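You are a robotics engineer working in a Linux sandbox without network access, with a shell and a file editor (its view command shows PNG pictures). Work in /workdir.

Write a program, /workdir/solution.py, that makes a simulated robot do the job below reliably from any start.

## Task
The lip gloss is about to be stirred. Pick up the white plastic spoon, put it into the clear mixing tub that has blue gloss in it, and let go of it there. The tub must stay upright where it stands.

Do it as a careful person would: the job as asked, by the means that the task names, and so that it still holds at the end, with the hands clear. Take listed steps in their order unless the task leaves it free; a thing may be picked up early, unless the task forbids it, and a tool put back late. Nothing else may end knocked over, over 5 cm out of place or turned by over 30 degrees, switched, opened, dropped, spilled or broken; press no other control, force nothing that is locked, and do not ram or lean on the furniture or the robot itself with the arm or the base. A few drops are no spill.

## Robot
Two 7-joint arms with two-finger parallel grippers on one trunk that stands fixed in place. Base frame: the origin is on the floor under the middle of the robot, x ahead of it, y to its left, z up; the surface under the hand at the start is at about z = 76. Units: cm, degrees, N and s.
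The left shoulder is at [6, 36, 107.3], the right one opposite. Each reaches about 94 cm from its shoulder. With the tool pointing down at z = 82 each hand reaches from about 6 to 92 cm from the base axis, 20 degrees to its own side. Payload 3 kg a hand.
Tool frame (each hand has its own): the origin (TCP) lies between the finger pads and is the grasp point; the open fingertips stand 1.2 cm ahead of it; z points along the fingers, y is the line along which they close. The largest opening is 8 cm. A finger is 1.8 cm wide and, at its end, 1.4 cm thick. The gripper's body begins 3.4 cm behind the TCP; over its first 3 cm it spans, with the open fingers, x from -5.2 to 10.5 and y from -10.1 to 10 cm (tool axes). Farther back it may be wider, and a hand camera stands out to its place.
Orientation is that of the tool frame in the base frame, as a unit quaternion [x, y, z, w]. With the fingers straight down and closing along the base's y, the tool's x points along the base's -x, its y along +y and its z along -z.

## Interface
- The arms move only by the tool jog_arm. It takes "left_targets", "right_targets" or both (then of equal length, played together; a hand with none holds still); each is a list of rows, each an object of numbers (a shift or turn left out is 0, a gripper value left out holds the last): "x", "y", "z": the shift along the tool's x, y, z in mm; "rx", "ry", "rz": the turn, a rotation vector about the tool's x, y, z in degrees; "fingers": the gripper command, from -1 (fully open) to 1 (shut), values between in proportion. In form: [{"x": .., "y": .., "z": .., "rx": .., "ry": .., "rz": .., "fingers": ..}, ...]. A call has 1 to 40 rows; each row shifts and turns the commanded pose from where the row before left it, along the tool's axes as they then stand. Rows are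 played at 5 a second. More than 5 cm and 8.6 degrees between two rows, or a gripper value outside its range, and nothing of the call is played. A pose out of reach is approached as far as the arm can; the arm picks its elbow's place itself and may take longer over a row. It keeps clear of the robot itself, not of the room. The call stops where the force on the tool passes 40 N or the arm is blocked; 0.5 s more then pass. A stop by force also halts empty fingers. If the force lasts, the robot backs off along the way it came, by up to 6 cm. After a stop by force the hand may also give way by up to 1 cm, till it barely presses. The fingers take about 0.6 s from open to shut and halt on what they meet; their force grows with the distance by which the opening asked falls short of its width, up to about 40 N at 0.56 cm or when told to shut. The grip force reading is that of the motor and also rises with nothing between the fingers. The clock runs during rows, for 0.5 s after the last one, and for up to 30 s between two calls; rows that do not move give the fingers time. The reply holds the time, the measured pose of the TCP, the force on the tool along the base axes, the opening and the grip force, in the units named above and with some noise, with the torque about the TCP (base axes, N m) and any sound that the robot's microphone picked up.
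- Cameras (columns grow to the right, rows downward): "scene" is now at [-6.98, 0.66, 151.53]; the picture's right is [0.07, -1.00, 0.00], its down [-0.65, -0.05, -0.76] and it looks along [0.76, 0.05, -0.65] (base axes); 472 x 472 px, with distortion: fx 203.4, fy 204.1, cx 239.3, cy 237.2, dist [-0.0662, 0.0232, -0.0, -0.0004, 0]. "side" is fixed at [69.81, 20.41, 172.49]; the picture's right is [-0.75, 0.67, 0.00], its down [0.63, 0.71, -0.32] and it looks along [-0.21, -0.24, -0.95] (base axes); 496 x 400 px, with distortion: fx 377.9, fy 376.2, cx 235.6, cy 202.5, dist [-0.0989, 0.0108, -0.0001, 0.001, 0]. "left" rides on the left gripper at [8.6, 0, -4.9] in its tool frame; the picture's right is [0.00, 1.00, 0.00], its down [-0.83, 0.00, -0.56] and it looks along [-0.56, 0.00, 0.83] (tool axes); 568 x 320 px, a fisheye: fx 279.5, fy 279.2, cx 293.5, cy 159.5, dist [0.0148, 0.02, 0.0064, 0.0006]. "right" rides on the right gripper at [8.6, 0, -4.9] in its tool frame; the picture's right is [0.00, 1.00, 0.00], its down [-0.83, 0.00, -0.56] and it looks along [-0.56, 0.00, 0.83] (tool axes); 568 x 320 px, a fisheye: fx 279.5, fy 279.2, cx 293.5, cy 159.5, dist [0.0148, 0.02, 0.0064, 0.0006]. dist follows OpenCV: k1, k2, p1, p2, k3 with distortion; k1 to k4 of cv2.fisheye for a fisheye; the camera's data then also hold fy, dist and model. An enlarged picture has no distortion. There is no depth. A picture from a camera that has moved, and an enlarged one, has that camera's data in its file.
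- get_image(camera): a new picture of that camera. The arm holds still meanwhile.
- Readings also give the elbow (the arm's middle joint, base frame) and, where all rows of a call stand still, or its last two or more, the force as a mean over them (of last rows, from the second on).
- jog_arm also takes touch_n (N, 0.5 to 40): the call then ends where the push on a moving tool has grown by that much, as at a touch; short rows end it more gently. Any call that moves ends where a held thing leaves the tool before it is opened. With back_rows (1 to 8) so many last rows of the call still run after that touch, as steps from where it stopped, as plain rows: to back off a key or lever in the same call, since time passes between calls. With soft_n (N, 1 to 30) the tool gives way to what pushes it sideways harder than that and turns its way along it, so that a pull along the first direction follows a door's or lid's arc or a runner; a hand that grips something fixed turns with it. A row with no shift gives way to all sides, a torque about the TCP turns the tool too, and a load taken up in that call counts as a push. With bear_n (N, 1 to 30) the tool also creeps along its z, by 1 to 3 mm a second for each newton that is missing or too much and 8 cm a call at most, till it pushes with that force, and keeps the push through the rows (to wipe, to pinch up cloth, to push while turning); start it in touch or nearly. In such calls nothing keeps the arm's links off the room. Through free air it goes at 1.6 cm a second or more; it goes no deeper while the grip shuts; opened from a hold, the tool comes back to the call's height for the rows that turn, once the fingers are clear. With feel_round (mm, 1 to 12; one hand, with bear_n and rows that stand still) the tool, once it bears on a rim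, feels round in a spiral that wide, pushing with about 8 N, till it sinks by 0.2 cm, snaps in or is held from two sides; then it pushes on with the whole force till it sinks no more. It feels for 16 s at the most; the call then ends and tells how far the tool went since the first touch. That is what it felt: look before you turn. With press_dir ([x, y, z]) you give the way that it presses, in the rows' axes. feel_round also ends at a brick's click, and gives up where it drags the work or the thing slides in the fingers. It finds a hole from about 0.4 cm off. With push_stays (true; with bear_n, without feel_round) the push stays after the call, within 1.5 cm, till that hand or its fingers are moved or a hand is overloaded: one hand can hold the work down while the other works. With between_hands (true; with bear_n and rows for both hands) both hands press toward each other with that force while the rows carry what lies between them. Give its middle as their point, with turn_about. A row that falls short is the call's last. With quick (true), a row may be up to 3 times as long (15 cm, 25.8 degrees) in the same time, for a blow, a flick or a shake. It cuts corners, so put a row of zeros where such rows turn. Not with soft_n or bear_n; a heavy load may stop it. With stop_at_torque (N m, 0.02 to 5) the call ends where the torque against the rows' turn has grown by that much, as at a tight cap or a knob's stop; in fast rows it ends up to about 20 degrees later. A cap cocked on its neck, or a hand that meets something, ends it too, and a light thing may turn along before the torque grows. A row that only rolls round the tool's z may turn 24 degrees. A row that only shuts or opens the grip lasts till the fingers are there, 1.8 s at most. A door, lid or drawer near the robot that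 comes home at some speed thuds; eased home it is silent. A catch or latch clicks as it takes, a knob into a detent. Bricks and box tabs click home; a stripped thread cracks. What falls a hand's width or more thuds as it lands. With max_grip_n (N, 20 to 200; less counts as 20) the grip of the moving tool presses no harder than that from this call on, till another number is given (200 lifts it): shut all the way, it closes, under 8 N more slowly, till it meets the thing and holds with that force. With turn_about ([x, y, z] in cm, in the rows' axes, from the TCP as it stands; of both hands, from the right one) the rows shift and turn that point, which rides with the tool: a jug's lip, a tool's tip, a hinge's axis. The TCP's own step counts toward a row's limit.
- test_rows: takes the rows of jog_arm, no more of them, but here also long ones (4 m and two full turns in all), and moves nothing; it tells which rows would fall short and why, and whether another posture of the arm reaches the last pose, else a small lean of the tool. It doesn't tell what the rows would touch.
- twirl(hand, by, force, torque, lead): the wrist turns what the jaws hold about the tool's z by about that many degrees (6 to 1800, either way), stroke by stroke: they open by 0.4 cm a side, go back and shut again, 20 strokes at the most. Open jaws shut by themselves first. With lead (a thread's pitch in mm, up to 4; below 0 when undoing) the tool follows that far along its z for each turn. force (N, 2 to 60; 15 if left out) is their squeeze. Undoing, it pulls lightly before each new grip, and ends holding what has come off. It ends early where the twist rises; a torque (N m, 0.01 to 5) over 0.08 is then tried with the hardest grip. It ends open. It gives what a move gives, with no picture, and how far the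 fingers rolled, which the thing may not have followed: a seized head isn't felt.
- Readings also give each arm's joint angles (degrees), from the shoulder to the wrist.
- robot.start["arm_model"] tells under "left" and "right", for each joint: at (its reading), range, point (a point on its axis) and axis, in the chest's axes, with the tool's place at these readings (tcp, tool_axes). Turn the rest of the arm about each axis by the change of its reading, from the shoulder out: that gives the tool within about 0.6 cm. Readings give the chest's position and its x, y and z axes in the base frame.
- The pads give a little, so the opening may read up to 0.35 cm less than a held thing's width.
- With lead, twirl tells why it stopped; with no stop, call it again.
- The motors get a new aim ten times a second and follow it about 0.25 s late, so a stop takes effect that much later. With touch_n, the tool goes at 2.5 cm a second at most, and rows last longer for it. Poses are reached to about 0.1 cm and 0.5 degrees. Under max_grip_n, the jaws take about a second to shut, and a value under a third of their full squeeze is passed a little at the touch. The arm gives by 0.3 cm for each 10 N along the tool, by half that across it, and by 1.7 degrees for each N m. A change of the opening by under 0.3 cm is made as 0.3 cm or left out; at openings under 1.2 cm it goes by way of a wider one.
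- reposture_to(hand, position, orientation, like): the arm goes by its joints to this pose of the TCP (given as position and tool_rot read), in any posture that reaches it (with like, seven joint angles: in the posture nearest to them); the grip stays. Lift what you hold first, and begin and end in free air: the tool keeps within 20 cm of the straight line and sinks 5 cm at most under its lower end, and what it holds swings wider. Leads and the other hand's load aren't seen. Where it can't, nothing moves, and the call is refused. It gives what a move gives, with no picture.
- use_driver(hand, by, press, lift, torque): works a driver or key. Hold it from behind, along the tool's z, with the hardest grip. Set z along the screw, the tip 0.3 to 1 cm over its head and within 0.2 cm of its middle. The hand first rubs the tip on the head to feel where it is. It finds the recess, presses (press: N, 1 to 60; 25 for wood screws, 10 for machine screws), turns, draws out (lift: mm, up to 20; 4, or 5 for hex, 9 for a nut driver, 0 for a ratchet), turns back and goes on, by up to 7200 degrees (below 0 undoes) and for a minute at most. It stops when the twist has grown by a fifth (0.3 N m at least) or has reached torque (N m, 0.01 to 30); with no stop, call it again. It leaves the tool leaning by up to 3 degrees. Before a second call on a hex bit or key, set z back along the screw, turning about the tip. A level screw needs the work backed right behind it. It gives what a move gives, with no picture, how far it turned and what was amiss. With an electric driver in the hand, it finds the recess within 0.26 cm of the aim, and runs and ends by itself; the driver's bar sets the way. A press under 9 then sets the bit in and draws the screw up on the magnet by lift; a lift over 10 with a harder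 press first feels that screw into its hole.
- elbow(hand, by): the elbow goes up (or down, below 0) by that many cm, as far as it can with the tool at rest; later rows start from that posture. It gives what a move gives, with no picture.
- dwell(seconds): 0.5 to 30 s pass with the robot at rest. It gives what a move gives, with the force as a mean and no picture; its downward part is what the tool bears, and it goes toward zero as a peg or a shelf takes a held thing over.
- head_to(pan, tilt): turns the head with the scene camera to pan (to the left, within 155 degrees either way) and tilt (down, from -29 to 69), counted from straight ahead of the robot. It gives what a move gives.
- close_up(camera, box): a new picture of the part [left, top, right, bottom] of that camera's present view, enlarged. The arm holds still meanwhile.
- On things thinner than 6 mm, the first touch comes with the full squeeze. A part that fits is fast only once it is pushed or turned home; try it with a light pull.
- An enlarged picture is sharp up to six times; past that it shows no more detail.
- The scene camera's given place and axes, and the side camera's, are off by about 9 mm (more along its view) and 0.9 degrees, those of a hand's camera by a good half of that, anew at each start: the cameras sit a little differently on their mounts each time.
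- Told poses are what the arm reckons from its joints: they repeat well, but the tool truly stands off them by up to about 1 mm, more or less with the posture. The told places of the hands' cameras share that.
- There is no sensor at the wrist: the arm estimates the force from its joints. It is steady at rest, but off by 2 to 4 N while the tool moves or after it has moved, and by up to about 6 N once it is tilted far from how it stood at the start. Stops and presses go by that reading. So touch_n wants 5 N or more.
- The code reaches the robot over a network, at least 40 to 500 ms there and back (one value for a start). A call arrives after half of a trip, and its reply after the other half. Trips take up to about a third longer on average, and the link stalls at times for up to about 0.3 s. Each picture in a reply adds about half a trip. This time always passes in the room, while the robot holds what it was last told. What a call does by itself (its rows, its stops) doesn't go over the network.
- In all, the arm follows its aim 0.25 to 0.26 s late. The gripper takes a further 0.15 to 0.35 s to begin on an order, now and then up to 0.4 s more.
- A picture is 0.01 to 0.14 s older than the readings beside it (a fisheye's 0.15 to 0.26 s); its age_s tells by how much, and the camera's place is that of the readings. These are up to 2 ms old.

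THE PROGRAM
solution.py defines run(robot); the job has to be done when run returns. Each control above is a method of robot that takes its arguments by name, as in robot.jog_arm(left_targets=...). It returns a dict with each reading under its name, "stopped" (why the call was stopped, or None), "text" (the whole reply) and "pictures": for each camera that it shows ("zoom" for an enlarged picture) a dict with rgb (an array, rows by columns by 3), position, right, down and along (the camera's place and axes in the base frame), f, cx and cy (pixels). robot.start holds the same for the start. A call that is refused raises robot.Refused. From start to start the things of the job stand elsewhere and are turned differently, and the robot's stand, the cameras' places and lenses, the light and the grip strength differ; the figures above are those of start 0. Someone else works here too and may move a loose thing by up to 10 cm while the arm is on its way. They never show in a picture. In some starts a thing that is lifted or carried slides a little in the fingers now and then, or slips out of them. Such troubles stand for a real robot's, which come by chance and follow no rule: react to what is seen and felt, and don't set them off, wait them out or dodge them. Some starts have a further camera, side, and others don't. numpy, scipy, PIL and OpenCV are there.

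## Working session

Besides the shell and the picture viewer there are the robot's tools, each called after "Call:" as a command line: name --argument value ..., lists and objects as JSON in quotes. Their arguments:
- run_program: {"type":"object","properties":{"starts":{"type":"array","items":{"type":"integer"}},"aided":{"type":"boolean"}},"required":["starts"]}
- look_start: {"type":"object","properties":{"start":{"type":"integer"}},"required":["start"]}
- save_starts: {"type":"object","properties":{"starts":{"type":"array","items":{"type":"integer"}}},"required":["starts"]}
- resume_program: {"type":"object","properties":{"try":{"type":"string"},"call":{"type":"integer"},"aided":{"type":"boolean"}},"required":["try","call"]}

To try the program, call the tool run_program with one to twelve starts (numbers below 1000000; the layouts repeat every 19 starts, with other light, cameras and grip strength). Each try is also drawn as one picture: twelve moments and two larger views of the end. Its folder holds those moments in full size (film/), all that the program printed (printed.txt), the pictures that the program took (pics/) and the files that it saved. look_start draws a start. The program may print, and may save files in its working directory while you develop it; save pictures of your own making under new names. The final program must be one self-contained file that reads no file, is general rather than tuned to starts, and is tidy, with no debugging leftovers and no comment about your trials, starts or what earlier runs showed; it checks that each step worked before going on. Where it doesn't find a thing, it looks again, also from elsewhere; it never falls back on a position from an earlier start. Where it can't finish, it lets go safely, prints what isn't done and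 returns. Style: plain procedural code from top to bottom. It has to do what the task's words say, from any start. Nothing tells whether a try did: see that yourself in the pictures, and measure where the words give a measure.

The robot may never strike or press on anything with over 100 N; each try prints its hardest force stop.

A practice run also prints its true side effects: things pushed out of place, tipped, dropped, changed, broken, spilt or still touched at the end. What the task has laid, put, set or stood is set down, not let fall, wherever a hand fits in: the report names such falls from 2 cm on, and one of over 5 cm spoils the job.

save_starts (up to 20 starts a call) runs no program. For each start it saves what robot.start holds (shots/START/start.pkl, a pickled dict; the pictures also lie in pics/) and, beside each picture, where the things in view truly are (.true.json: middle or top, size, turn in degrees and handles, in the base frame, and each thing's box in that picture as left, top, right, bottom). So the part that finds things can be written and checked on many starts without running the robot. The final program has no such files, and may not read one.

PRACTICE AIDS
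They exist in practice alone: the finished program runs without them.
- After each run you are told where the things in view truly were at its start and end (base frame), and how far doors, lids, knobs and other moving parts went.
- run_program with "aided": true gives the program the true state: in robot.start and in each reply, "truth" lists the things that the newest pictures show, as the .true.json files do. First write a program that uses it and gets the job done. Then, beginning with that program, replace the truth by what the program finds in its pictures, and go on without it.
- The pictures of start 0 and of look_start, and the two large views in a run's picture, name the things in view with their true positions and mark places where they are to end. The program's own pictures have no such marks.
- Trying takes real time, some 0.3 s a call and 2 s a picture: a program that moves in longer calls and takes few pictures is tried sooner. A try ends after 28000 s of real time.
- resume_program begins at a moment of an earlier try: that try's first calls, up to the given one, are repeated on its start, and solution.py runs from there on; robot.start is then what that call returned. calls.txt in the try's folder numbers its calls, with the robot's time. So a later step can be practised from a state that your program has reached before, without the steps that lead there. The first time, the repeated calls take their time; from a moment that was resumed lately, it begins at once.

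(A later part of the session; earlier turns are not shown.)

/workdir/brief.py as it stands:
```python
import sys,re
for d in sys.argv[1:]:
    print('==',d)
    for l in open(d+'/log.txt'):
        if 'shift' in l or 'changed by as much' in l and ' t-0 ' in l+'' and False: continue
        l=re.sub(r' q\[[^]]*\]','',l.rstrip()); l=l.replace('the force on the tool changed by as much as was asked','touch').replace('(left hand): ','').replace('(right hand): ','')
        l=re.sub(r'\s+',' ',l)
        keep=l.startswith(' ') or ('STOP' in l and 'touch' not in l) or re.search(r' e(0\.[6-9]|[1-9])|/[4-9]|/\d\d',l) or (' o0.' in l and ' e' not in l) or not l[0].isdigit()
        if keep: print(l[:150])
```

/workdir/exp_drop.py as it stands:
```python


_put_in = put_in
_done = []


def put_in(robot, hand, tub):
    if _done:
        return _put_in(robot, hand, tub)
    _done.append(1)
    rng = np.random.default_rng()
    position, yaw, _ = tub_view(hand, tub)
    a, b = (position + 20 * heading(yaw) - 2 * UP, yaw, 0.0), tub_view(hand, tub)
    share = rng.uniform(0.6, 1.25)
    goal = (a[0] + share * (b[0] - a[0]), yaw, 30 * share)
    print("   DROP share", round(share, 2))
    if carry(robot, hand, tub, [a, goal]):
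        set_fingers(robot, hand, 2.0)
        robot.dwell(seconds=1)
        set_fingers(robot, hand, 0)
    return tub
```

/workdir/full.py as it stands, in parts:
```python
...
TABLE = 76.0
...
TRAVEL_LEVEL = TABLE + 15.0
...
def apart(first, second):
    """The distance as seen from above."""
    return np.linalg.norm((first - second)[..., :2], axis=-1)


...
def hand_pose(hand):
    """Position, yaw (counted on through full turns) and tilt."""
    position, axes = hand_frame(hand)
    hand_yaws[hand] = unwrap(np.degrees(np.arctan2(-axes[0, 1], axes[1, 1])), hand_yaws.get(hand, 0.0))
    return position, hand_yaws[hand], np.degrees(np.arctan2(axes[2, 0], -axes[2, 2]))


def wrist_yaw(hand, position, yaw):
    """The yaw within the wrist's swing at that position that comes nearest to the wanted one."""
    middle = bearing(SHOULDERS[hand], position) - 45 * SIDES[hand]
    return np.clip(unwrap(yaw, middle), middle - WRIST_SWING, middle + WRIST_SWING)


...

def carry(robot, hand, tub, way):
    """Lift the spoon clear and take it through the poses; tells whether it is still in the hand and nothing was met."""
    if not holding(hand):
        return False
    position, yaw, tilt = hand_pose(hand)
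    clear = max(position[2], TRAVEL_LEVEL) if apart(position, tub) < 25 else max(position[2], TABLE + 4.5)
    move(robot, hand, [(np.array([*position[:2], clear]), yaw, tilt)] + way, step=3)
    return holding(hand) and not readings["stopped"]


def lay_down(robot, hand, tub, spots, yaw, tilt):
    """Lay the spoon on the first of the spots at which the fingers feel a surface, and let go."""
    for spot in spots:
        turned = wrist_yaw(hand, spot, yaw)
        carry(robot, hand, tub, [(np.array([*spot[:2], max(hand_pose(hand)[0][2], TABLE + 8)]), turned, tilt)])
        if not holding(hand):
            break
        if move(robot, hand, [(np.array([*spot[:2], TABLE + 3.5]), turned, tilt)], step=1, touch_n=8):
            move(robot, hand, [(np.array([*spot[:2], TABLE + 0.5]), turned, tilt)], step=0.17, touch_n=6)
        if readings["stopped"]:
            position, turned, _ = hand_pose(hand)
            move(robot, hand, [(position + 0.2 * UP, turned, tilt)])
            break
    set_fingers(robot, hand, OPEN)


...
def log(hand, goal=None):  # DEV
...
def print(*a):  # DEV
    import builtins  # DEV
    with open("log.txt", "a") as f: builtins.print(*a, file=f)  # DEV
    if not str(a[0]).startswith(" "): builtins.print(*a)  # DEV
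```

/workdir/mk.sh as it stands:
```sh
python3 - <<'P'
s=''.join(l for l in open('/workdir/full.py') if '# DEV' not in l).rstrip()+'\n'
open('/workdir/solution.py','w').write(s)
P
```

```bash
cd /workdir && sh mk.sh; cat > b3.sh <<'E'
python3 brief.py "$@" | grep -v "survey\|hover\|held\|stayed\|^ gloss\|in tub\|^ spot" | uniq | sed -E 's/ gloss .*//; s/([0-9]\.[0-9]{2})[0-9]+/\1/g; s/ \|\[[^|]*79\.9\] -7[67] 0$//' | uniq | cut -c1-130
E
sh b3.sh runs/022_*
```

```text
== runs/022_start2021
 grasp (9.0, 0, 0)
 towel [-0.6 -0.57 -0.44 -0.43 -0.41]
34.0 l [ 43.1 -22. 77.2] y-246 t0 o3.17 g0 e0.6/0 F1 STOP row 17 touch |[42.3, -20.2, 76.2] 113 4
36.9 l [ 43.1 -22. 77.3] y-246 t0 o0.77 g24 |[42.3, -20.2, 76.3] 114 5
 DROP lay [-1.4 16.5 -1.4] -103
49.4 l [60.5 30.5 77.3] y-103 t-0 o0.74 g24 e0.8/0 F1 STOP row 15 touch |[60.1, 28.7, 76.2] -103 5
 grasp (9.0, 0, 0)
 towel [-0.66 -0.62 -0.45 -0.09 -0.05]
80.4 l [60.6 30.6 77.5] y-103 t0 o3.23 g0 e0.8/0 F3 STOP row 15 touch |[60.1, 28.7, 76.2] -103 9
83.2 l [60.5 30.6 77.5] y-103 t0 o0.74 g24 |[60.1, 28.7, 76.3] -103 8
The spoon slipped out of the fingers.
 grasp (9.0, 0, 0)
 towel [-0.49 -0.45 0.11 0.14 0.23]
112.7 l [60.7 35.6 77.8] y-83 t0 o0.0 g18 |[61.0, 33.4, 76.6] -83 176
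 grasp (9.0, 0, 0)
 towel [-0.51 -0.45 0.09 0.14 0.22]
142.3 l [60.7 35.7 77.9] y-83 t0 o0.0 g19 |[61.0, 33.4, 76.6] -83 176
 grasp (5.5, 0, 0)
 towel [-0.47 -0.4 0.08 0.24 0.34]
173.2 l [61.1 32.2 77.7] y-83 t0 o0.0 g18 |[61.0, 33.4, 76.6] -83 176
 grasp (5.5, 0, 0)
 towel [-0.46 -0.39 0.1 0.27 0.33]
203.3 l [61.2 32.2 77.7] y-83 t-0 o0.0 g19 |[61.0, 33.4, 76.6] -83 176
 grasp (12.8, 0, 0)
 towel [-0.6 -0.46 -0.29 0.16 0.17]
232.9 l [60.3 39.3 77.6] y-83 t0 o0.0 g19 |[61.7, 29.4, 76.6] -68 176
 grasp (12.8, 0, 0)
 towel [-0.4 -0.3 -0.27 -0.25 -0.06]
264.9 l [59.5 34.6 77.3] y-68 t-0 o0.86 g24 |[61.3, 30.2, 76.7] -68 179
The spoon slipped out of the fingers.
 grasp (9.0, 0, 0)
 towel [-0.65 -0.47 -0.44 -0.44 -0.43]
306.3 l [50.1 37.1 77.2] y-0 t0 o3.2 g0 e0.7/0 F1 STOP row 15 touch |[52.3, 37.1, 76.6] 0 176
309.1 l [50.1 37.1 77.3] y0 t-0 o0.8 g24 |[52.3, 37.1, 76.6] 0 176
Done: the spoon is in the tub.
== runs/022_start2022
 grasp (9.0, 0, 0)
 towel [-0.52 -0.47 -0.4 -0.37 -0.36]
25.7 l [37.1 14.2 77.2] y-85 t-0 o3.18 g0 e0.6/0 F1 STOP row 15 touch |[37.3, 12.2, 76.2] -85 4
28.2 l [37.1 14.2 77.4] y-85 t0 o0.73 g39 |[37.3, 12.2, 76.2] -85 5
 DROP lay [ 2.3 17.2 -1.4] -98
The spoon slipped out of the fingers.
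 grasp (9.0, 0, 0)
 towel [-0.6 -0.53 -0.45 -0.44 -0.42]
56.3 l [43.7 20.6 77.2] y-89 t0 o3.18 g0 e0.6/0 F2 STOP row 15 touch |[43.7, 18.6, 76.2] -88 9
59.0 l [43.7 20.6 77.4] y-89 t-0 o0.73 g39 |[43.7, 18.6, 76.3] -89 6
Done: the spoon is in the tub.
== runs/022_start2023
 grasp (9.0, 0, 0)
 towel [-0.56 -0.52 -0.41 -0.36 -0.36]
33.1 l [55.4 -6. 77.2] y-82 t0 o3.19 g0 e0.6/0 F-1 STOP row 17 touch |[55.8, -7.9, 76.2] -82 4
36.3 l [55.4 -6. 77.3] y-81 t-0 o0.72 g36 |[55.8, -7.9, 76.3] -81 4
 DROP lay [ 1.4 18.5 -1.4] 15
47.1 l [65.3 28.1 77.6] y15 t-0 o0.72 g36 e1.1/0 F2 STOP row 15 touch |[67.3, 28.7, 76.6] 15 3 |[76.5, 12.5, 79.9] -117 0
 grasp (9.0, 0, 0)
 towel [-0.46 0.08 0.19 0.23 0.25]
86.5 l [65.1 28.1 77.8] y14 t0 o0.77 g36 |[67.2, 28.7, 76.6] 14 8 |[76.5, 12.5, 79.9] -117 0
116.5 l [51. 18. 77.6] y0 t-0 o0.77 g36 e1.1/0 F1 STOP row 14 touch |[53.2, 18.0, 76.2] 0 6 |[76.5, 12.5, 79.9] -117 0
 grasp (9.0, 0, 0)
 towel [-0.65 -0.47 -0.45 -0.44 -0.42]
151.6 l [51.1 18.1 77.2] y-1 t0 o3.17 g0 e0.6/0 F-1 STOP row 19 touch |[53.2, 18.1, 76.2] 1 9 |[76.5, 12.5, 79.9] -117 0
154.7 l [51.1 18.1 77.3] y-1 t-0 o0.74 g36 |[53.2, 18.1, 76.3] 0 5 |[76.5, 12.5, 79.9] -117 0
Done: the spoon is in the tub.
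== runs/022_start2025
 grasp (9.0, 0, 0)
 towel [-0.6 -0.54 -0.32 -0.3 -0.29]
30.8 l [37.7 -4.1 77.2] y-74 t0 o3.23 g0 e0.6/0 F1 STOP row 18 touch |[38.4, -5.9, 76.2] -74 4
33.8 l [37.8 -4.1 77.3] y-73 t-0 o0.77 g22 |[38.3, -5.9, 76.3] -73 4
 DROP lay [-0.7 18.1 -1.4] 1
44.4 l [57.2 28. 77.4] y0 t0 o0.77 g22 e0.9/0 F2 STOP row 15 touch |[59.2, 28.0, 76.4] 0 6
 grasp (9.0, 0, 0)
 towel [-0.54 -0.45 0.03 0.08 0.09]
77.0 l [57. 27.9 77.8] y0 t-0 o0.75 g22 |[58.9, 27.9, 76.5] 1 6
Done: the spoon is in the tub.
== runs/022_start2027
 grasp (9.0, 0, 0)
 towel [-0.54 -0.48 -0.36 -0.33 -0.32]
37.5 l [ 40.7 -13.5 77.2] y-239 t0 o3.16 g0 e0.7/0 F1 STOP row 16 touch |[39.7, -11.8, 76.2] 121 4
40.6 l [ 40.7 -13.5 77.3] y-239 t-1 o0.74 g32 |[39.7, -11.8, 76.3] 121 4
 DROP lay [-1.9 16.4 -1.4] -90
53.9 l [56.4 25.6 77.3] y-90 t-0 o0.74 g32 e0.8/0 F1 STOP row 16 touch |[56.4, 23.6, 76.2] -90 4
 grasp (9.0, 0, 0)
 towel [-0.65 -0.45 0.21 0.22 0.28]
90.1 l [56.3 25.7 77.9] y-90 t-0 o0.0 g22 |[56.3, 23.7, 76.2] -90 4
 grasp (9.0, 0, 0)
 towel [-0.74 -0.51 0.13 0.15 0.22]
123.9 l [56.3 25.6 77.9] y-90 t-0 o0.0 g26 |[56.4, 23.7, 76.2] -89 6
 grasp (5.5, 0, 0)
 towel [-0.61 -0.43 -0.06 0.08 0.3 ]
157.8 l [56.5 22.2 77.6] y-90 t0 o0.86 g32 |[56.5, 23.7, 76.3] -89 4
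168.9 l [46. 27. 77.6] y-0 t0 o0.86 g32 e1.1/0 F1 STOP row 14 touch |[44.6, 27.0, 76.2] 0 4
 grasp (9.0, 0, 0)
 towel [-0.5 -0.45 -0.41 -0.4 -0.4 ]
201.6 l [42.4 27.1 77.2] y0 t0 o3.24 g0 e0.6/0 F2 STOP row 15 touch |[44.6, 27.0, 76.2] 0 4
204.9 l [42.5 27.1 77.4] y1 t-0 o0.78 g32 |[44.6, 27.1, 76.3] 0 4
Done: the spoon is in the tub.
== runs/022_start2030
 grasp (9.0, 0, 0)
 towel [-0.53 -0.46 -0.36 -0.36 -0.36]
35.5 l [ 54.6 -17.6 77.2] y-240 t-0 o3.2 g0 e0.7/0 F1 STOP row 16 touch |[53.6, -15.8, 76.2] 120 4
38.5 l [ 54.6 -17.7 77.2] y-241 t0 o0.76 g26 |[53.6, -15.8, 76.3] 120 4
 DROP lay [-0.2 15.5 -1.4] 191
49.6 l [62.7 24.7 77.5] y-169 t0 o0.76 g25 e1.0/0 F2 STOP row 16 touch |[60.8, 24.4, 76.5] -169 4
 grasp (9.0, 0, 0)
 towel [-0.56 -0.42 0.11 0.17 0.17]
88.0 l [62.8 24.7 77.8] y-170 t0 o0.72 g26 |[60.8, 24.4, 76.5] -170 7
Done: the spoon is in the tub.
```

```bash
cd /workdir && python3 - <<'E'
s=open('full.py').read()
def rep(a,b):
    global s
    assert s.count(a)==1,a
    s=s.replace(a,b)
rep('''def carry(robot, hand, tub, way):''','''def passing_level(start, end, tub, low):
    """The height at which to carry the spoon from start to end: over the tub's rim if the way comes near it."""
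    return max(start[2], TRAVEL_LEVEL if apart(np.linspace(start, end, 9), tub).min() < 22 else low)


def carry(robot, hand, tub, way):''')
rep('''    clear = max(position[2], TRAVEL_LEVEL) if apart(position, tub) < 25 else max(position[2], TABLE + 4.5)
''','''    clear = passing_level(position, way[0][0], tub, TABLE + 4.5)
''')
rep('''        turned = wrist_yaw(hand, spot, yaw)
        carry(robot, hand, tub, [(np.array([*spot[:2], max(hand_pose(hand)[0][2], TABLE + 8)]), turned, tilt)])
''','''        turned, level = wrist_yaw(hand, spot, yaw), passing_level(hand_pose(hand)[0], spot, tub, TABLE + 8)
        carry(robot, hand, tub, [(np.array([*spot[:2], level]), turned, tilt)])
''')
open('full.py','w').write(s)
E
sed -i 's/rng.uniform(0.6, 1.25)/rng.uniform(0.68, 1.0)/' exp_drop.py; cat full.py exp_drop.py > solution.py; python3 -c "import solution"
```

```text
(no output)
```

Call:
run_program --starts '[2020,2021,2022,2023,2025,2030]' --aided true

```text
start 2020: the program ran to its end; ended at 159 s after 95 calls; force stops 0; side effects: none; picture: runs/023_start2020/film.png
truly, at the start (base frame, cm): plastic spoon middle [57.9, 21.6, 76.2], turned 98.0 degrees; mixing tub middle [81.0, 25.0, 79.9], turned -76.0 degrees; kitchen scale tare button middle [72.4, 60.5, 77.9], slid to -0.0 (shut 0.0, open 0.2)
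truly, at the end (base frame, cm): plastic spoon middle [83.7, 24.6, 80.5], turned 172.0 degrees; mixing tub middle [81.0, 25.0, 79.9], turned -76.0 degrees; alcohol spray trigger middle [71.9, -63.5, 94.0], turned to -0.0 degrees (shut 0.0, open 20.0)
truly, parts that move: kitchen scale tare button slides from 0 (shut) to 2 (open) mm: -0 at the start, -0 to -0 on the way, -0 at the end; alcohol spray trigger turns from 0 (shut) to 20 (open) degrees: -0 at the start, -0 to -0 on the way, -0 at the end; blue pouch zip turns from 0 (shut) to 70 (open) degrees: -0 at the start, -0 to -0 on the way, -0 at the end; red pouch zip turns from 0 (shut) to 70 (open) degrees: -0 at the start, -0 to -0 on the way, -0 at the end
Done: the spoon is in the tub.

start 2021: the program ran to its end; ended at 737 s after 431 calls; force stops 0; side effects: spoon was dropped, not set down; plastic spoon was let fall 8 cm into its place; picture: runs/023_start2021/film.png
truly, at the start (base frame, cm): plastic spoon middle [42.3, -20.2, 76.2], turned 113.0 degrees; mixing tub middle [76.0, 15.0, 79.9], turned -76.0 degrees; pigment pouch middle [71.1, -28.1, 76.3], turned -86.0 degrees; blue pouch zip middle [76.7, 4.2, 76.8], turned to -0.0 degrees (shut 0.0, open 70.0); pigment pouch middle [73.9, 1.1, 76.8], turned -42.0 degrees; pigment pouch middle [70.8, -38.8, 76.3], turned -93.0 degrees; red pouch zip middle [75.3, -27.8, 76.3], turned to -0.0 degrees (shut 0.0, open 70.0); work towel middle [82.8, 10.0, 76.3], its own corners [[63.8, 40.1, 76.3], [63.8, -19.9, 76.3], [101.9, -20.0, 76.3], [101.8, 40.0, 76.3]], 100% lying open; purple pouch zip middle [75.0, -39.0, 76.3], turned to -0.0 degrees (shut 0.0, open 70.0); filler lever middle [93.9, -40.1, 97.9], turned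 to -0.0 degrees (shut 0.0, open 50.0)
truly, at the end (base frame, cm): plastic spoon middle [64.7, 11.6, 76.3], turned 132.0 degrees; mixing tub middle [76.0, 15.0, 79.9], turned -76.0 degrees
truly, parts that move: blue pouch zip turns from 0 (shut) to 70 (open) degrees: -0 at the start, -0 to -0 on the way, -0 at the end; red pouch zip turns from 0 (shut) to 70 (open) degrees: -0 at the start, -0 to -0 on the way, -0 at the end; purple pouch zip turns from 0 (shut) to 70 (open) degrees: -0 at the start, -0 to -0 on the way, -0 at the end; filler lever turns from 0 (shut) to 50 (open) degrees: -0 at the start, -0 to -0 on the way, -0 at the end; kitchen scale tare button slides from 0 (shut) to 2 (open) mm: -0 at the start, -0 to -0 on the way, -0 at the end
The spoon slipped out of the fingers.
Not done: the spoon is not in the tub; the spoon could not be brought there.

start 2022: the program ran to its end; ended at 154 s after 97 calls; force stops 0; side effects: none; picture: runs/023_start2022/film.png
truly, at the start (base frame, cm): plastic spoon middle [37.3, 12.2, 76.2], turned -85.0 degrees; mixing tub middle [71.0, 15.0, 79.9], turned -76.0 degrees; kitchen scale tare button middle [62.4, 50.5, 77.9], slid to -0.0 (shut 0.0, open 0.2); pigment pouch middle [68.9, 1.1, 76.8], turned -42.0 degrees; blue pouch zip middle [71.7, 4.2, 76.8], turned to -0.0 degrees (shut 0.0, open 70.0)
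truly, at the end (base frame, cm): plastic spoon middle [74.2, 14.2, 80.4], turned 162.0 degrees; mixing tub middle [71.6, 14.9, 79.9], turned -77.0 degrees; kitchen scale tare button middle [62.4, 50.5, 77.9], slid to -0.0 (shut 0.0, open 0.2); alcohol spray trigger middle [61.9, -73.5, 94.0], turned to -0.0 degrees (shut 0.0, open 20.0); pigment pouch middle [65.8, -38.8, 76.3], turned -93.0 degrees
truly, parts that move: kitchen scale tare button slides from 0 (shut) to 2 (open) mm: -0 at the start, -0 to -0 on the way, -0 at the end; blue pouch zip turns from 0 (shut) to 70 (open) degrees: -0 at the start, -0 to -0 on the way, -0 at the end; alcohol spray trigger turns from 0 (shut) to 20 (open) degrees: -0 at the start, -0 to -0 on the way, -0 at the end
The spoon slipped out of the fingers.
Done: the spoon is in the tub.

start 2023: the program ran to its end; ended at 194 s after 97 calls; force stops 0; side effects: none; picture: runs/023_start2023/film.png
truly, at the start (base frame, cm): plastic spoon middle [55.8, -7.9, 76.2], turned -82.0 degrees; mixing tub middle [76.0, 10.0, 79.9], turned -76.0 degrees; pigment pouch middle [71.1, -33.1, 76.3], turned -86.0 degrees
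truly, at the end (base frame, cm): plastic spoon middle [79.7, 10.4, 80.5], turned 163.0 degrees; mixing tub middle [77.0, 11.1, 79.9], turned -74.0 degrees
truly, parts that move: blue pouch zip turns from 0 (shut) to 70 (open) degrees: -0 at the start, -0 to -0 on the way, -0 at the end; red pouch zip turns from 0 (shut) to 70 (open) degrees: -0 at the start, -0 to -0 on the way, -0 at the end; purple pouch zip turns from 0 (shut) to 70 (open) degrees: -0 at the start, -0 to -0 on the way, -0 at the end; kitchen scale tare button slides from 0 (shut) to 2 (open) mm: -0 at the start, -0 to -0 on the way, -0 at the end
Done: the spoon is in the tub.

start 2025: the program ran to its end; ended at 218 s after 118 calls; force stops 0; side effects: none; picture: runs/023_start2025/film.png
truly, at the start (base frame, cm): plastic spoon middle [38.4, -5.9, 76.2], turned -74.0 degrees; mixing tub middle [71.0, 10.0, 79.9], turned -76.0 degrees; kitchen scale tare button middle [62.4, 45.5, 77.9], slid to -0.0 (shut 0.0, open 0.2); pigment pouch middle [66.1, -33.1, 76.3], turned -86.0 degrees
truly, at the end (base frame, cm): plastic spoon middle [73.5, 8.9, 80.4], turned 158.0 degrees; mixing tub middle [71.0, 10.0, 79.9], turned -76.0 degrees; kitchen scale tare button middle [62.4, 45.5, 77.9], slid to -0.0 (shut 0.0, open 0.2); pigment pouch middle [65.8, -43.8, 76.3], turned -93.0 degrees
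truly, parts that move: kitchen scale tare button slides from 0 (shut) to 2 (open) mm: -0 at the start, -0 to -0 on the way, -0 at the end; blue pouch zip turns from 0 (shut) to 70 (open) degrees: -0 at the start, -0 to -0 on the way, -0 at the end; red pouch zip turns from 0 (shut) to 70 (open) degrees: -0 at the start, -0 to -0 on the way, -0 at the end
Done: the spoon is in the tub.

start 2030: the program ran to its end; ended at 154 s after 83 calls; force stops 0; side effects: spoon was dropped, not set down; plastic spoon was let fall 14 cm into its place; picture: runs/023_start2030/film.png
truly, at the start (base frame, cm): plastic spoon middle [53.6, -15.8, 76.2], turned 120.0 degrees; mixing tub middle [76.0, 10.0, 79.9], turned -76.0 degrees; pigment pouch middle [71.1, -33.1, 76.3], turned -86.0 degrees; kitchen scale tare button middle [67.4, 45.5, 77.9], slid to -0.0 (shut 0.0, open 0.2); red pouch zip middle [75.2, -32.8, 76.3], turned to -0.0 degrees (shut 0.0, open 70.0); pigment pouch middle [70.8, -43.8, 76.3], turned -93.0 degrees; pigment pouch middle [73.9, -4.0, 76.8], turned -42.0 degrees
truly, at the end (base frame, cm): plastic spoon middle [62.2, 10.9, 77.2], turned 161.0 degrees; mixing tub middle [76.0, 10.0, 79.9], turned -76.0 degrees
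truly, parts that move: kitchen scale tare button slides from 0 (shut) to 2 (open) mm: -0 at the start, -0 to -0 on the way, -0 at the end; red pouch zip turns from 0 (shut) to 70 (open) degrees: -0 at the start, -0 to -0 on the way, -0 at the end; blue pouch zip turns from 0 (shut) to 70 (open) degrees: -0 at the start, -0 to -0 on the way, -0 at the end; purple pouch zip turns from 0 (shut) to 70 (open) degrees: -0 at the start, -0 to -0 on the way, -0 at the end
Not done: the spoon is not in the tub; neither hand can get at the spoon.
```

```bash
cd /workdir && sh mk.sh; sh b3.sh runs/023_* | awk '/==/{print;f=0;n=0} /DROP/{f=1} f&&n<14{print;n++}'
```

```text
== runs/023_start2020
 DROP share 0.69
46.9 l [70.6 26.1 92.4] y-189 t21 o0.0 g19 |[70.3, 26.5, 80.2] 175 35
 grasp (9.0, 0, 0)
 towel [-0.03 0.07 0.27 0.29 0.49]
83.3 l [71. 26.4 82.3] y-186 t40 o0.74 g22 |[70.3, 26.6, 80.2] 175 35
101.1 l [55. 20.1 77.4] y0 t-0 o0.74 g23 e0.9/1 F2 STOP row 15 touch |[57.0, 20.2, 76.2] 1 4
 grasp (9.0, 0, 0)
 towel [-0.45 -0.42 -0.4 -0.39 -0.36]
126.3 l [55. 20.1 77.2] y0 t-0 o3.14 g0 e0.7/0 F1 STOP row 15 touch |[56.9, 20.2, 76.2] 1 4
129.0 l [55.1 20.1 77.4] y0 t0 o0.76 g23 |[56.9, 20.2, 76.3] 0 4
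Done: the spoon is in the tub.
== runs/023_start2021
 DROP share 0.91
87.9 l [69.4 14.3 92.8] y-199 t27 o0.0 g19 |[64.8, 12.1, 76.4] 122 8
 grasp (5.5, 35, 40)
 towel [-0.44 -0.05 0.19 0.28 0.36]
129.3 l [63.6 13.5 78.2] y-205 t40 o0.0 g17 |[64.9, 12.0, 76.2] 128 5
Not done: the spoon is not in the tub; the spoon could not be brought there.
== runs/023_start2022
 DROP share 0.7
40.2 l [61.2 17.6 92.3] y-198 t21 o0.0 g30 |[64.2, 20.2, 76.9] 68 3
 grasp (2.4, 35, 20)
 towel [-0.12 0.06 0.11 0.12 0.53]
The spoon slipped out of the fingers.
 grasp (9.0, 0, 0)
 towel [-0.6 -0.54 -0.51 -0.5 -0.45]
119.7 l [49.3 20.1 77.2] y37 t0 o3.18 g0 e0.6/0 F2 STOP row 15 touch |[50.7, 21.2, 76.2] 37 9 |[71.6, 14.9, 79.9] -78 0
122.4 l [49.3 20.1 77.4] y37 t-0 o0.73 g39 |[50.7, 21.2, 76.3] 37 6 |[71.6, 14.9, 79.9] -78 0
Done: the spoon is in the tub.
== runs/023_start2023
 DROP share 0.93
50.9 l [71.3 11.2 92.8] y-201 t28 o0.0 g28 |[64.5, 9.5, 76.4] 123 8
 grasp (5.5, 0, 40)
 grasp (2.4, -145, 0)
 towel [-0.71 -0.66 -0.31 -0.24 -0.06]
102.7 l [61.9 13.3 77.5] y-22 t0 o4.39 g0 e1.1/0 F1 STOP row 13 touch |[64.5, 9.5, 76.4] 123 8
106.0 l [61.9 13.3 77.8] y-22 t-0 o0.31 g36 |[66.6, 10.6, 77.7] 154 75 |[77.1, 10.8, 79.9] -74 0
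119.8 l [50. 15. 77.9] y0 t-0 o0.31 g36 e1.4/0 F1 STOP row 13 touch |[55.4, 14.4, 77.7] 176 75 |[77.0, 11.1, 79.9] -74 0
 grasp (9.0, 0, 0)
 towel [-0.55 -0.53 -0.5 -0.5 -0.49]
157.3 l [57.4 14.3 77.2] y-191 t-0 o3.22 g0 e0.6/0 F1 STOP row 19 touch |[55.5, 14.8, 76.2] 169 9 |[77.0, 11.1, 79.9] -74 0
160.5 l [57.4 14.4 77.3] y-191 t-0 o0.72 g36 |[55.5, 14.7, 76.3] 170 6 |[77.0, 11.1, 79.9] -74 0
Done: the spoon is in the tub.
== runs/023_start2025
 DROP share 0.98
47.3 l [66.5 11.5 92.8] y-202 t29 o0.0 g17 |[57.4, 10.8, 76.5] 129 5
 grasp (5.5, 180, 0)
 grasp (2.4, 180, 0)
 towel [-0.44 -0.36 -0.12 0.03 0.08]
87.7 l [54.3 14.6 77.8] y-51 t-0 o0.0 g17 |[58.4, 10.9, 76.4] 157 8
 grasp (9.0, 0, 20)
 grasp (5.5, 180, 0)
 towel [-0.54 -0.52 -0.4 -0.4 -0.33]
128.9 l [56.4 11.8 77.2] y-14 t0 o3.19 g0 e0.9/0 F2 STOP row 14 touch |[58.1, 11.5, 76.4] 166 8
131.8 l [56.4 11.8 77.3] y-13 t-0 o0.88 g22 |[58.0, 11.3, 76.4] 165 7
146.2 l [44. 6. 77.2] y-0 t-0 o0.88 g22 e0.7/0 F1 STOP row 16 touch |[45.7, 5.9, 76.2] 178 8
 grasp (9.0, 0, 0)
 towel [-0.53 -0.48 -0.47 -0.46 -0.44]
== runs/023_start2030
 DROP share 0.98
50.9 l [71.5 10.6 92.9] y-201 t29 o0.0 g21 |[62.2, 10.9, 76.4] 141 8
 grasp (5.5, 180, 0)
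 towel [-0.6 -0.42 -0.24 0.01 0.05]
99.2 l [60.8 11.9 78.2] y-39 t-0 o0.07 g26 |[62.4, 11.4, 76.9] 151 88
Not done: the spoon is not in the tub; neither hand can get at the spoon.
```

```bash
cd /workdir && cat > t15.py <<'E'
import glob,re,numpy as np
R=[];n=0;runs=0
for d in sorted(glob.glob('runs/0[0-2]*')):
    try: L=open(d+'/log.txt').read().split('\n')
    except: continue
    if int(d[5:8])<6: continue
    runs+=1
    M=[l for l in L if l[:1].isdigit()]
    for k,l in enumerate(M):
        if 'left the tool' in l:
            T=re.findall(r'\|\[([^]]*)\]',M[min(k+1,len(M)-1)])
            if len(T)<2: continue
            sp,tub=[np.array(t.split(','),float) for t in T]
            R.append(round(float(np.hypot(*(sp-tub)[:2]))))
print(runs,len(R),sorted(R))
E
python3 t15.py; sed -n '/DROP/,$p' runs/023_start2021/log.txt | grep -v "shift\|^[0-9]" | cut -c1-110 | sed -n 1,22p;  sed -n '/DROP/,$p' runs/023_start2030/log.txt | grep -v "shift" | sed -E 's/ q\[[^]]*\]//' | cut -c1-130 | tail -16
```

```text
92 45 [16, 19, 20, 20, 20, 21, 22, 22, 22, 23, 23, 24, 24, 24, 24, 24, 25, 26, 26, 26, 27, 27, 28, 28, 28, 28, 29, 29, 29, 29, 29, 30, 31, 31, 31, 31, 32, 33, 35, 37, 39, 40, 42, 46, 49]
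   DROP share 0.91
   in tub [75.95197064 14.95210393 77.4       ] mid [74.02  6.91 78.03] yaw 145.8 pitch 0 0.28
   in tub [75.84534507 14.98608712 77.4       ] mid [72.    4.21 76.09] yaw 47.5 pitch 0 0.49
   survey mid [63.56  9.97 76.2 ] yaw 123.2 pitch 0 0.96 tub [74.47180157 12.63962635 77.4       ]
   hover mid [64.53 12.1  75.84] yaw 120.6 pitch 0 0.85
   grasp (5.5, 35, 40) gloss [75.68411421 15.0338193  77.4       ]
   hover mid [64.55 12.12 75.85] yaw 120.2 pitch 0 0.91
   grasp (5.5, 35, 40) gloss [75.5826405  15.19143113 77.4       ]
   towel [-0.44 -0.05  0.19  0.28  0.36]
   survey mid [61.56  8.13 78.97] yaw 343.5 pitch 36 0.59 tub [74.47408689 12.64188267 77.4       ]
   survey mid [61.78  8.88 79.04] yaw 345.0 pitch 37 0.57 tub [74.47408689 12.64188267 77.4       ]
   survey mid [61.06  7.89 78.96] yaw 345.2 pitch 36 0.59 tub [74.47408689 12.64188267 77.4       ]
   survey mid [63.91 12.44 78.26] yaw 132.2 pitch 26 0.77 tub [74.47408689 12.64188267 77.4       ]
   hover mid [63.4  12.85 81.05] yaw 132.3 pitch 46 0.45
   hover mid [64.66 11.5  76.91] yaw 132.0 pitch 0 0.43
   survey mid [68.51  3.55 79.42] yaw 5.0 pitch 43 0.6 tub [74.46448619 12.64849846 77.4       ]
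   survey mid [62.52  8.12 79.02] yaw 343.8 pitch 37 0.57 tub [74.46448619 12.64849846 77.4       ]
   survey mid [60.99  7.92 79.  ] yaw 346.0 pitch 37 0.56 tub [74.46448619 12.64849846 77.4       ]
   survey mid [63.91 12.44 78.26] yaw 132.2 pitch 26 0.77 tub [74.46448619 12.64849846 77.4       ]
   hover mid [64.67 11.45 77.03] yaw 132.3 pitch 0 0.38
   hover mid [64.47 11.69 75.92] yaw 132.2 pitch 0 0.38
   survey mid [61.59  8.1  78.98] yaw 343.8 pitch 36 0.6 tub [74.46790285 12.65101959 77.4       ]
105.8 l [55.6 12.3 94.9] y-39 t-0 o3.17 g0 e0.1/0 |[62.2, 10.9, 77.2] 161 129 |[76.0, 10.0, 79.9] -76 0
108.8 l [ 38.2  42.  112.1] y-0 t-0 o3.17 g0 e0.2/0 |[62.2, 10.9, 77.2] 161 129 |[76.0, 10.0, 79.9] -76 0
114.5 l [ 38.  42. 112.] y0 t0 o3.17 g0 |[62.2, 10.9, 77.2] 161 129 |[76.0, 10.0, 79.9] -76 0
115.9 l [ 38.  42. 112.] y0 t0 o3.17 g0 |[62.2, 10.9, 77.2] 161 129 |[76.0, 10.0, 79.9] -76 0
   survey mid [ 68.16 -27.59  79.3 ] yaw 340.5 pitch 41 0.6 tub [74.81909405 10.11268743 77.4       ]
   survey mid [67.01 -9.52 79.32] yaw 350.5 pitch 42 0.59 tub [74.81909405 10.11268743 77.4       ]
   survey mid [69.94  1.33 79.42] yaw 5.2 pitch 43 0.58 tub [74.81909405 10.11268743 77.4       ]
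   survey mid [59.76 10.36 79.81] yaw 145.6 pitch 50 0.54 tub [74.81909405 10.11268743 77.4       ]
140.1 l [ 45.1  30.  105.9] y-0 t-0 o3.17 g0 e0.1/0 |[62.2, 10.9, 77.2] 161 129 |[76.0, 10.0, 79.9] -76 0
143.3 l [ 45.1  -0.  106. ] y0 t-0 o3.17 g0 e0.1/0 |[62.2, 10.9, 77.2] 161 129 |[76.0, 10.0, 79.9] -76 0
145.9 l [6.20e+01 1.00e-01 1.06e+02] y0 t-0 o3.17 g0 e0.1/0 |[62.2, 10.9, 77.2] 161 129 |[76.0, 10.0, 79.9] -76 0
149.2 l [ 62.   30.  105.9] y0 t0 o3.17 g0 e0.1/0 |[62.2, 10.9, 77.2] 161 129 |[76.0, 10.0, 79.9] -76 0
152.2 l [ 38.   42.1 112. ] y-0 t-0 o3.17 g0 e0.1/0 |[62.2, 10.9, 77.2] 161 129 |[76.0, 10.0, 79.9] -76 0
153.5 l [ 38.1  42.1 112. ] y-0 t-0 o3.17 g0 |[62.2, 10.9, 77.2] 161 129 |[76.0, 10.0, 79.9] -76 0
   survey mid [115.43  23.21  78.59] yaw 353.8 pitch 31 0.74 tub [74.81909405 10.11268743 77.4       ]
Not done: the spoon is not in the tub; neither hand can get at the spoon.
```

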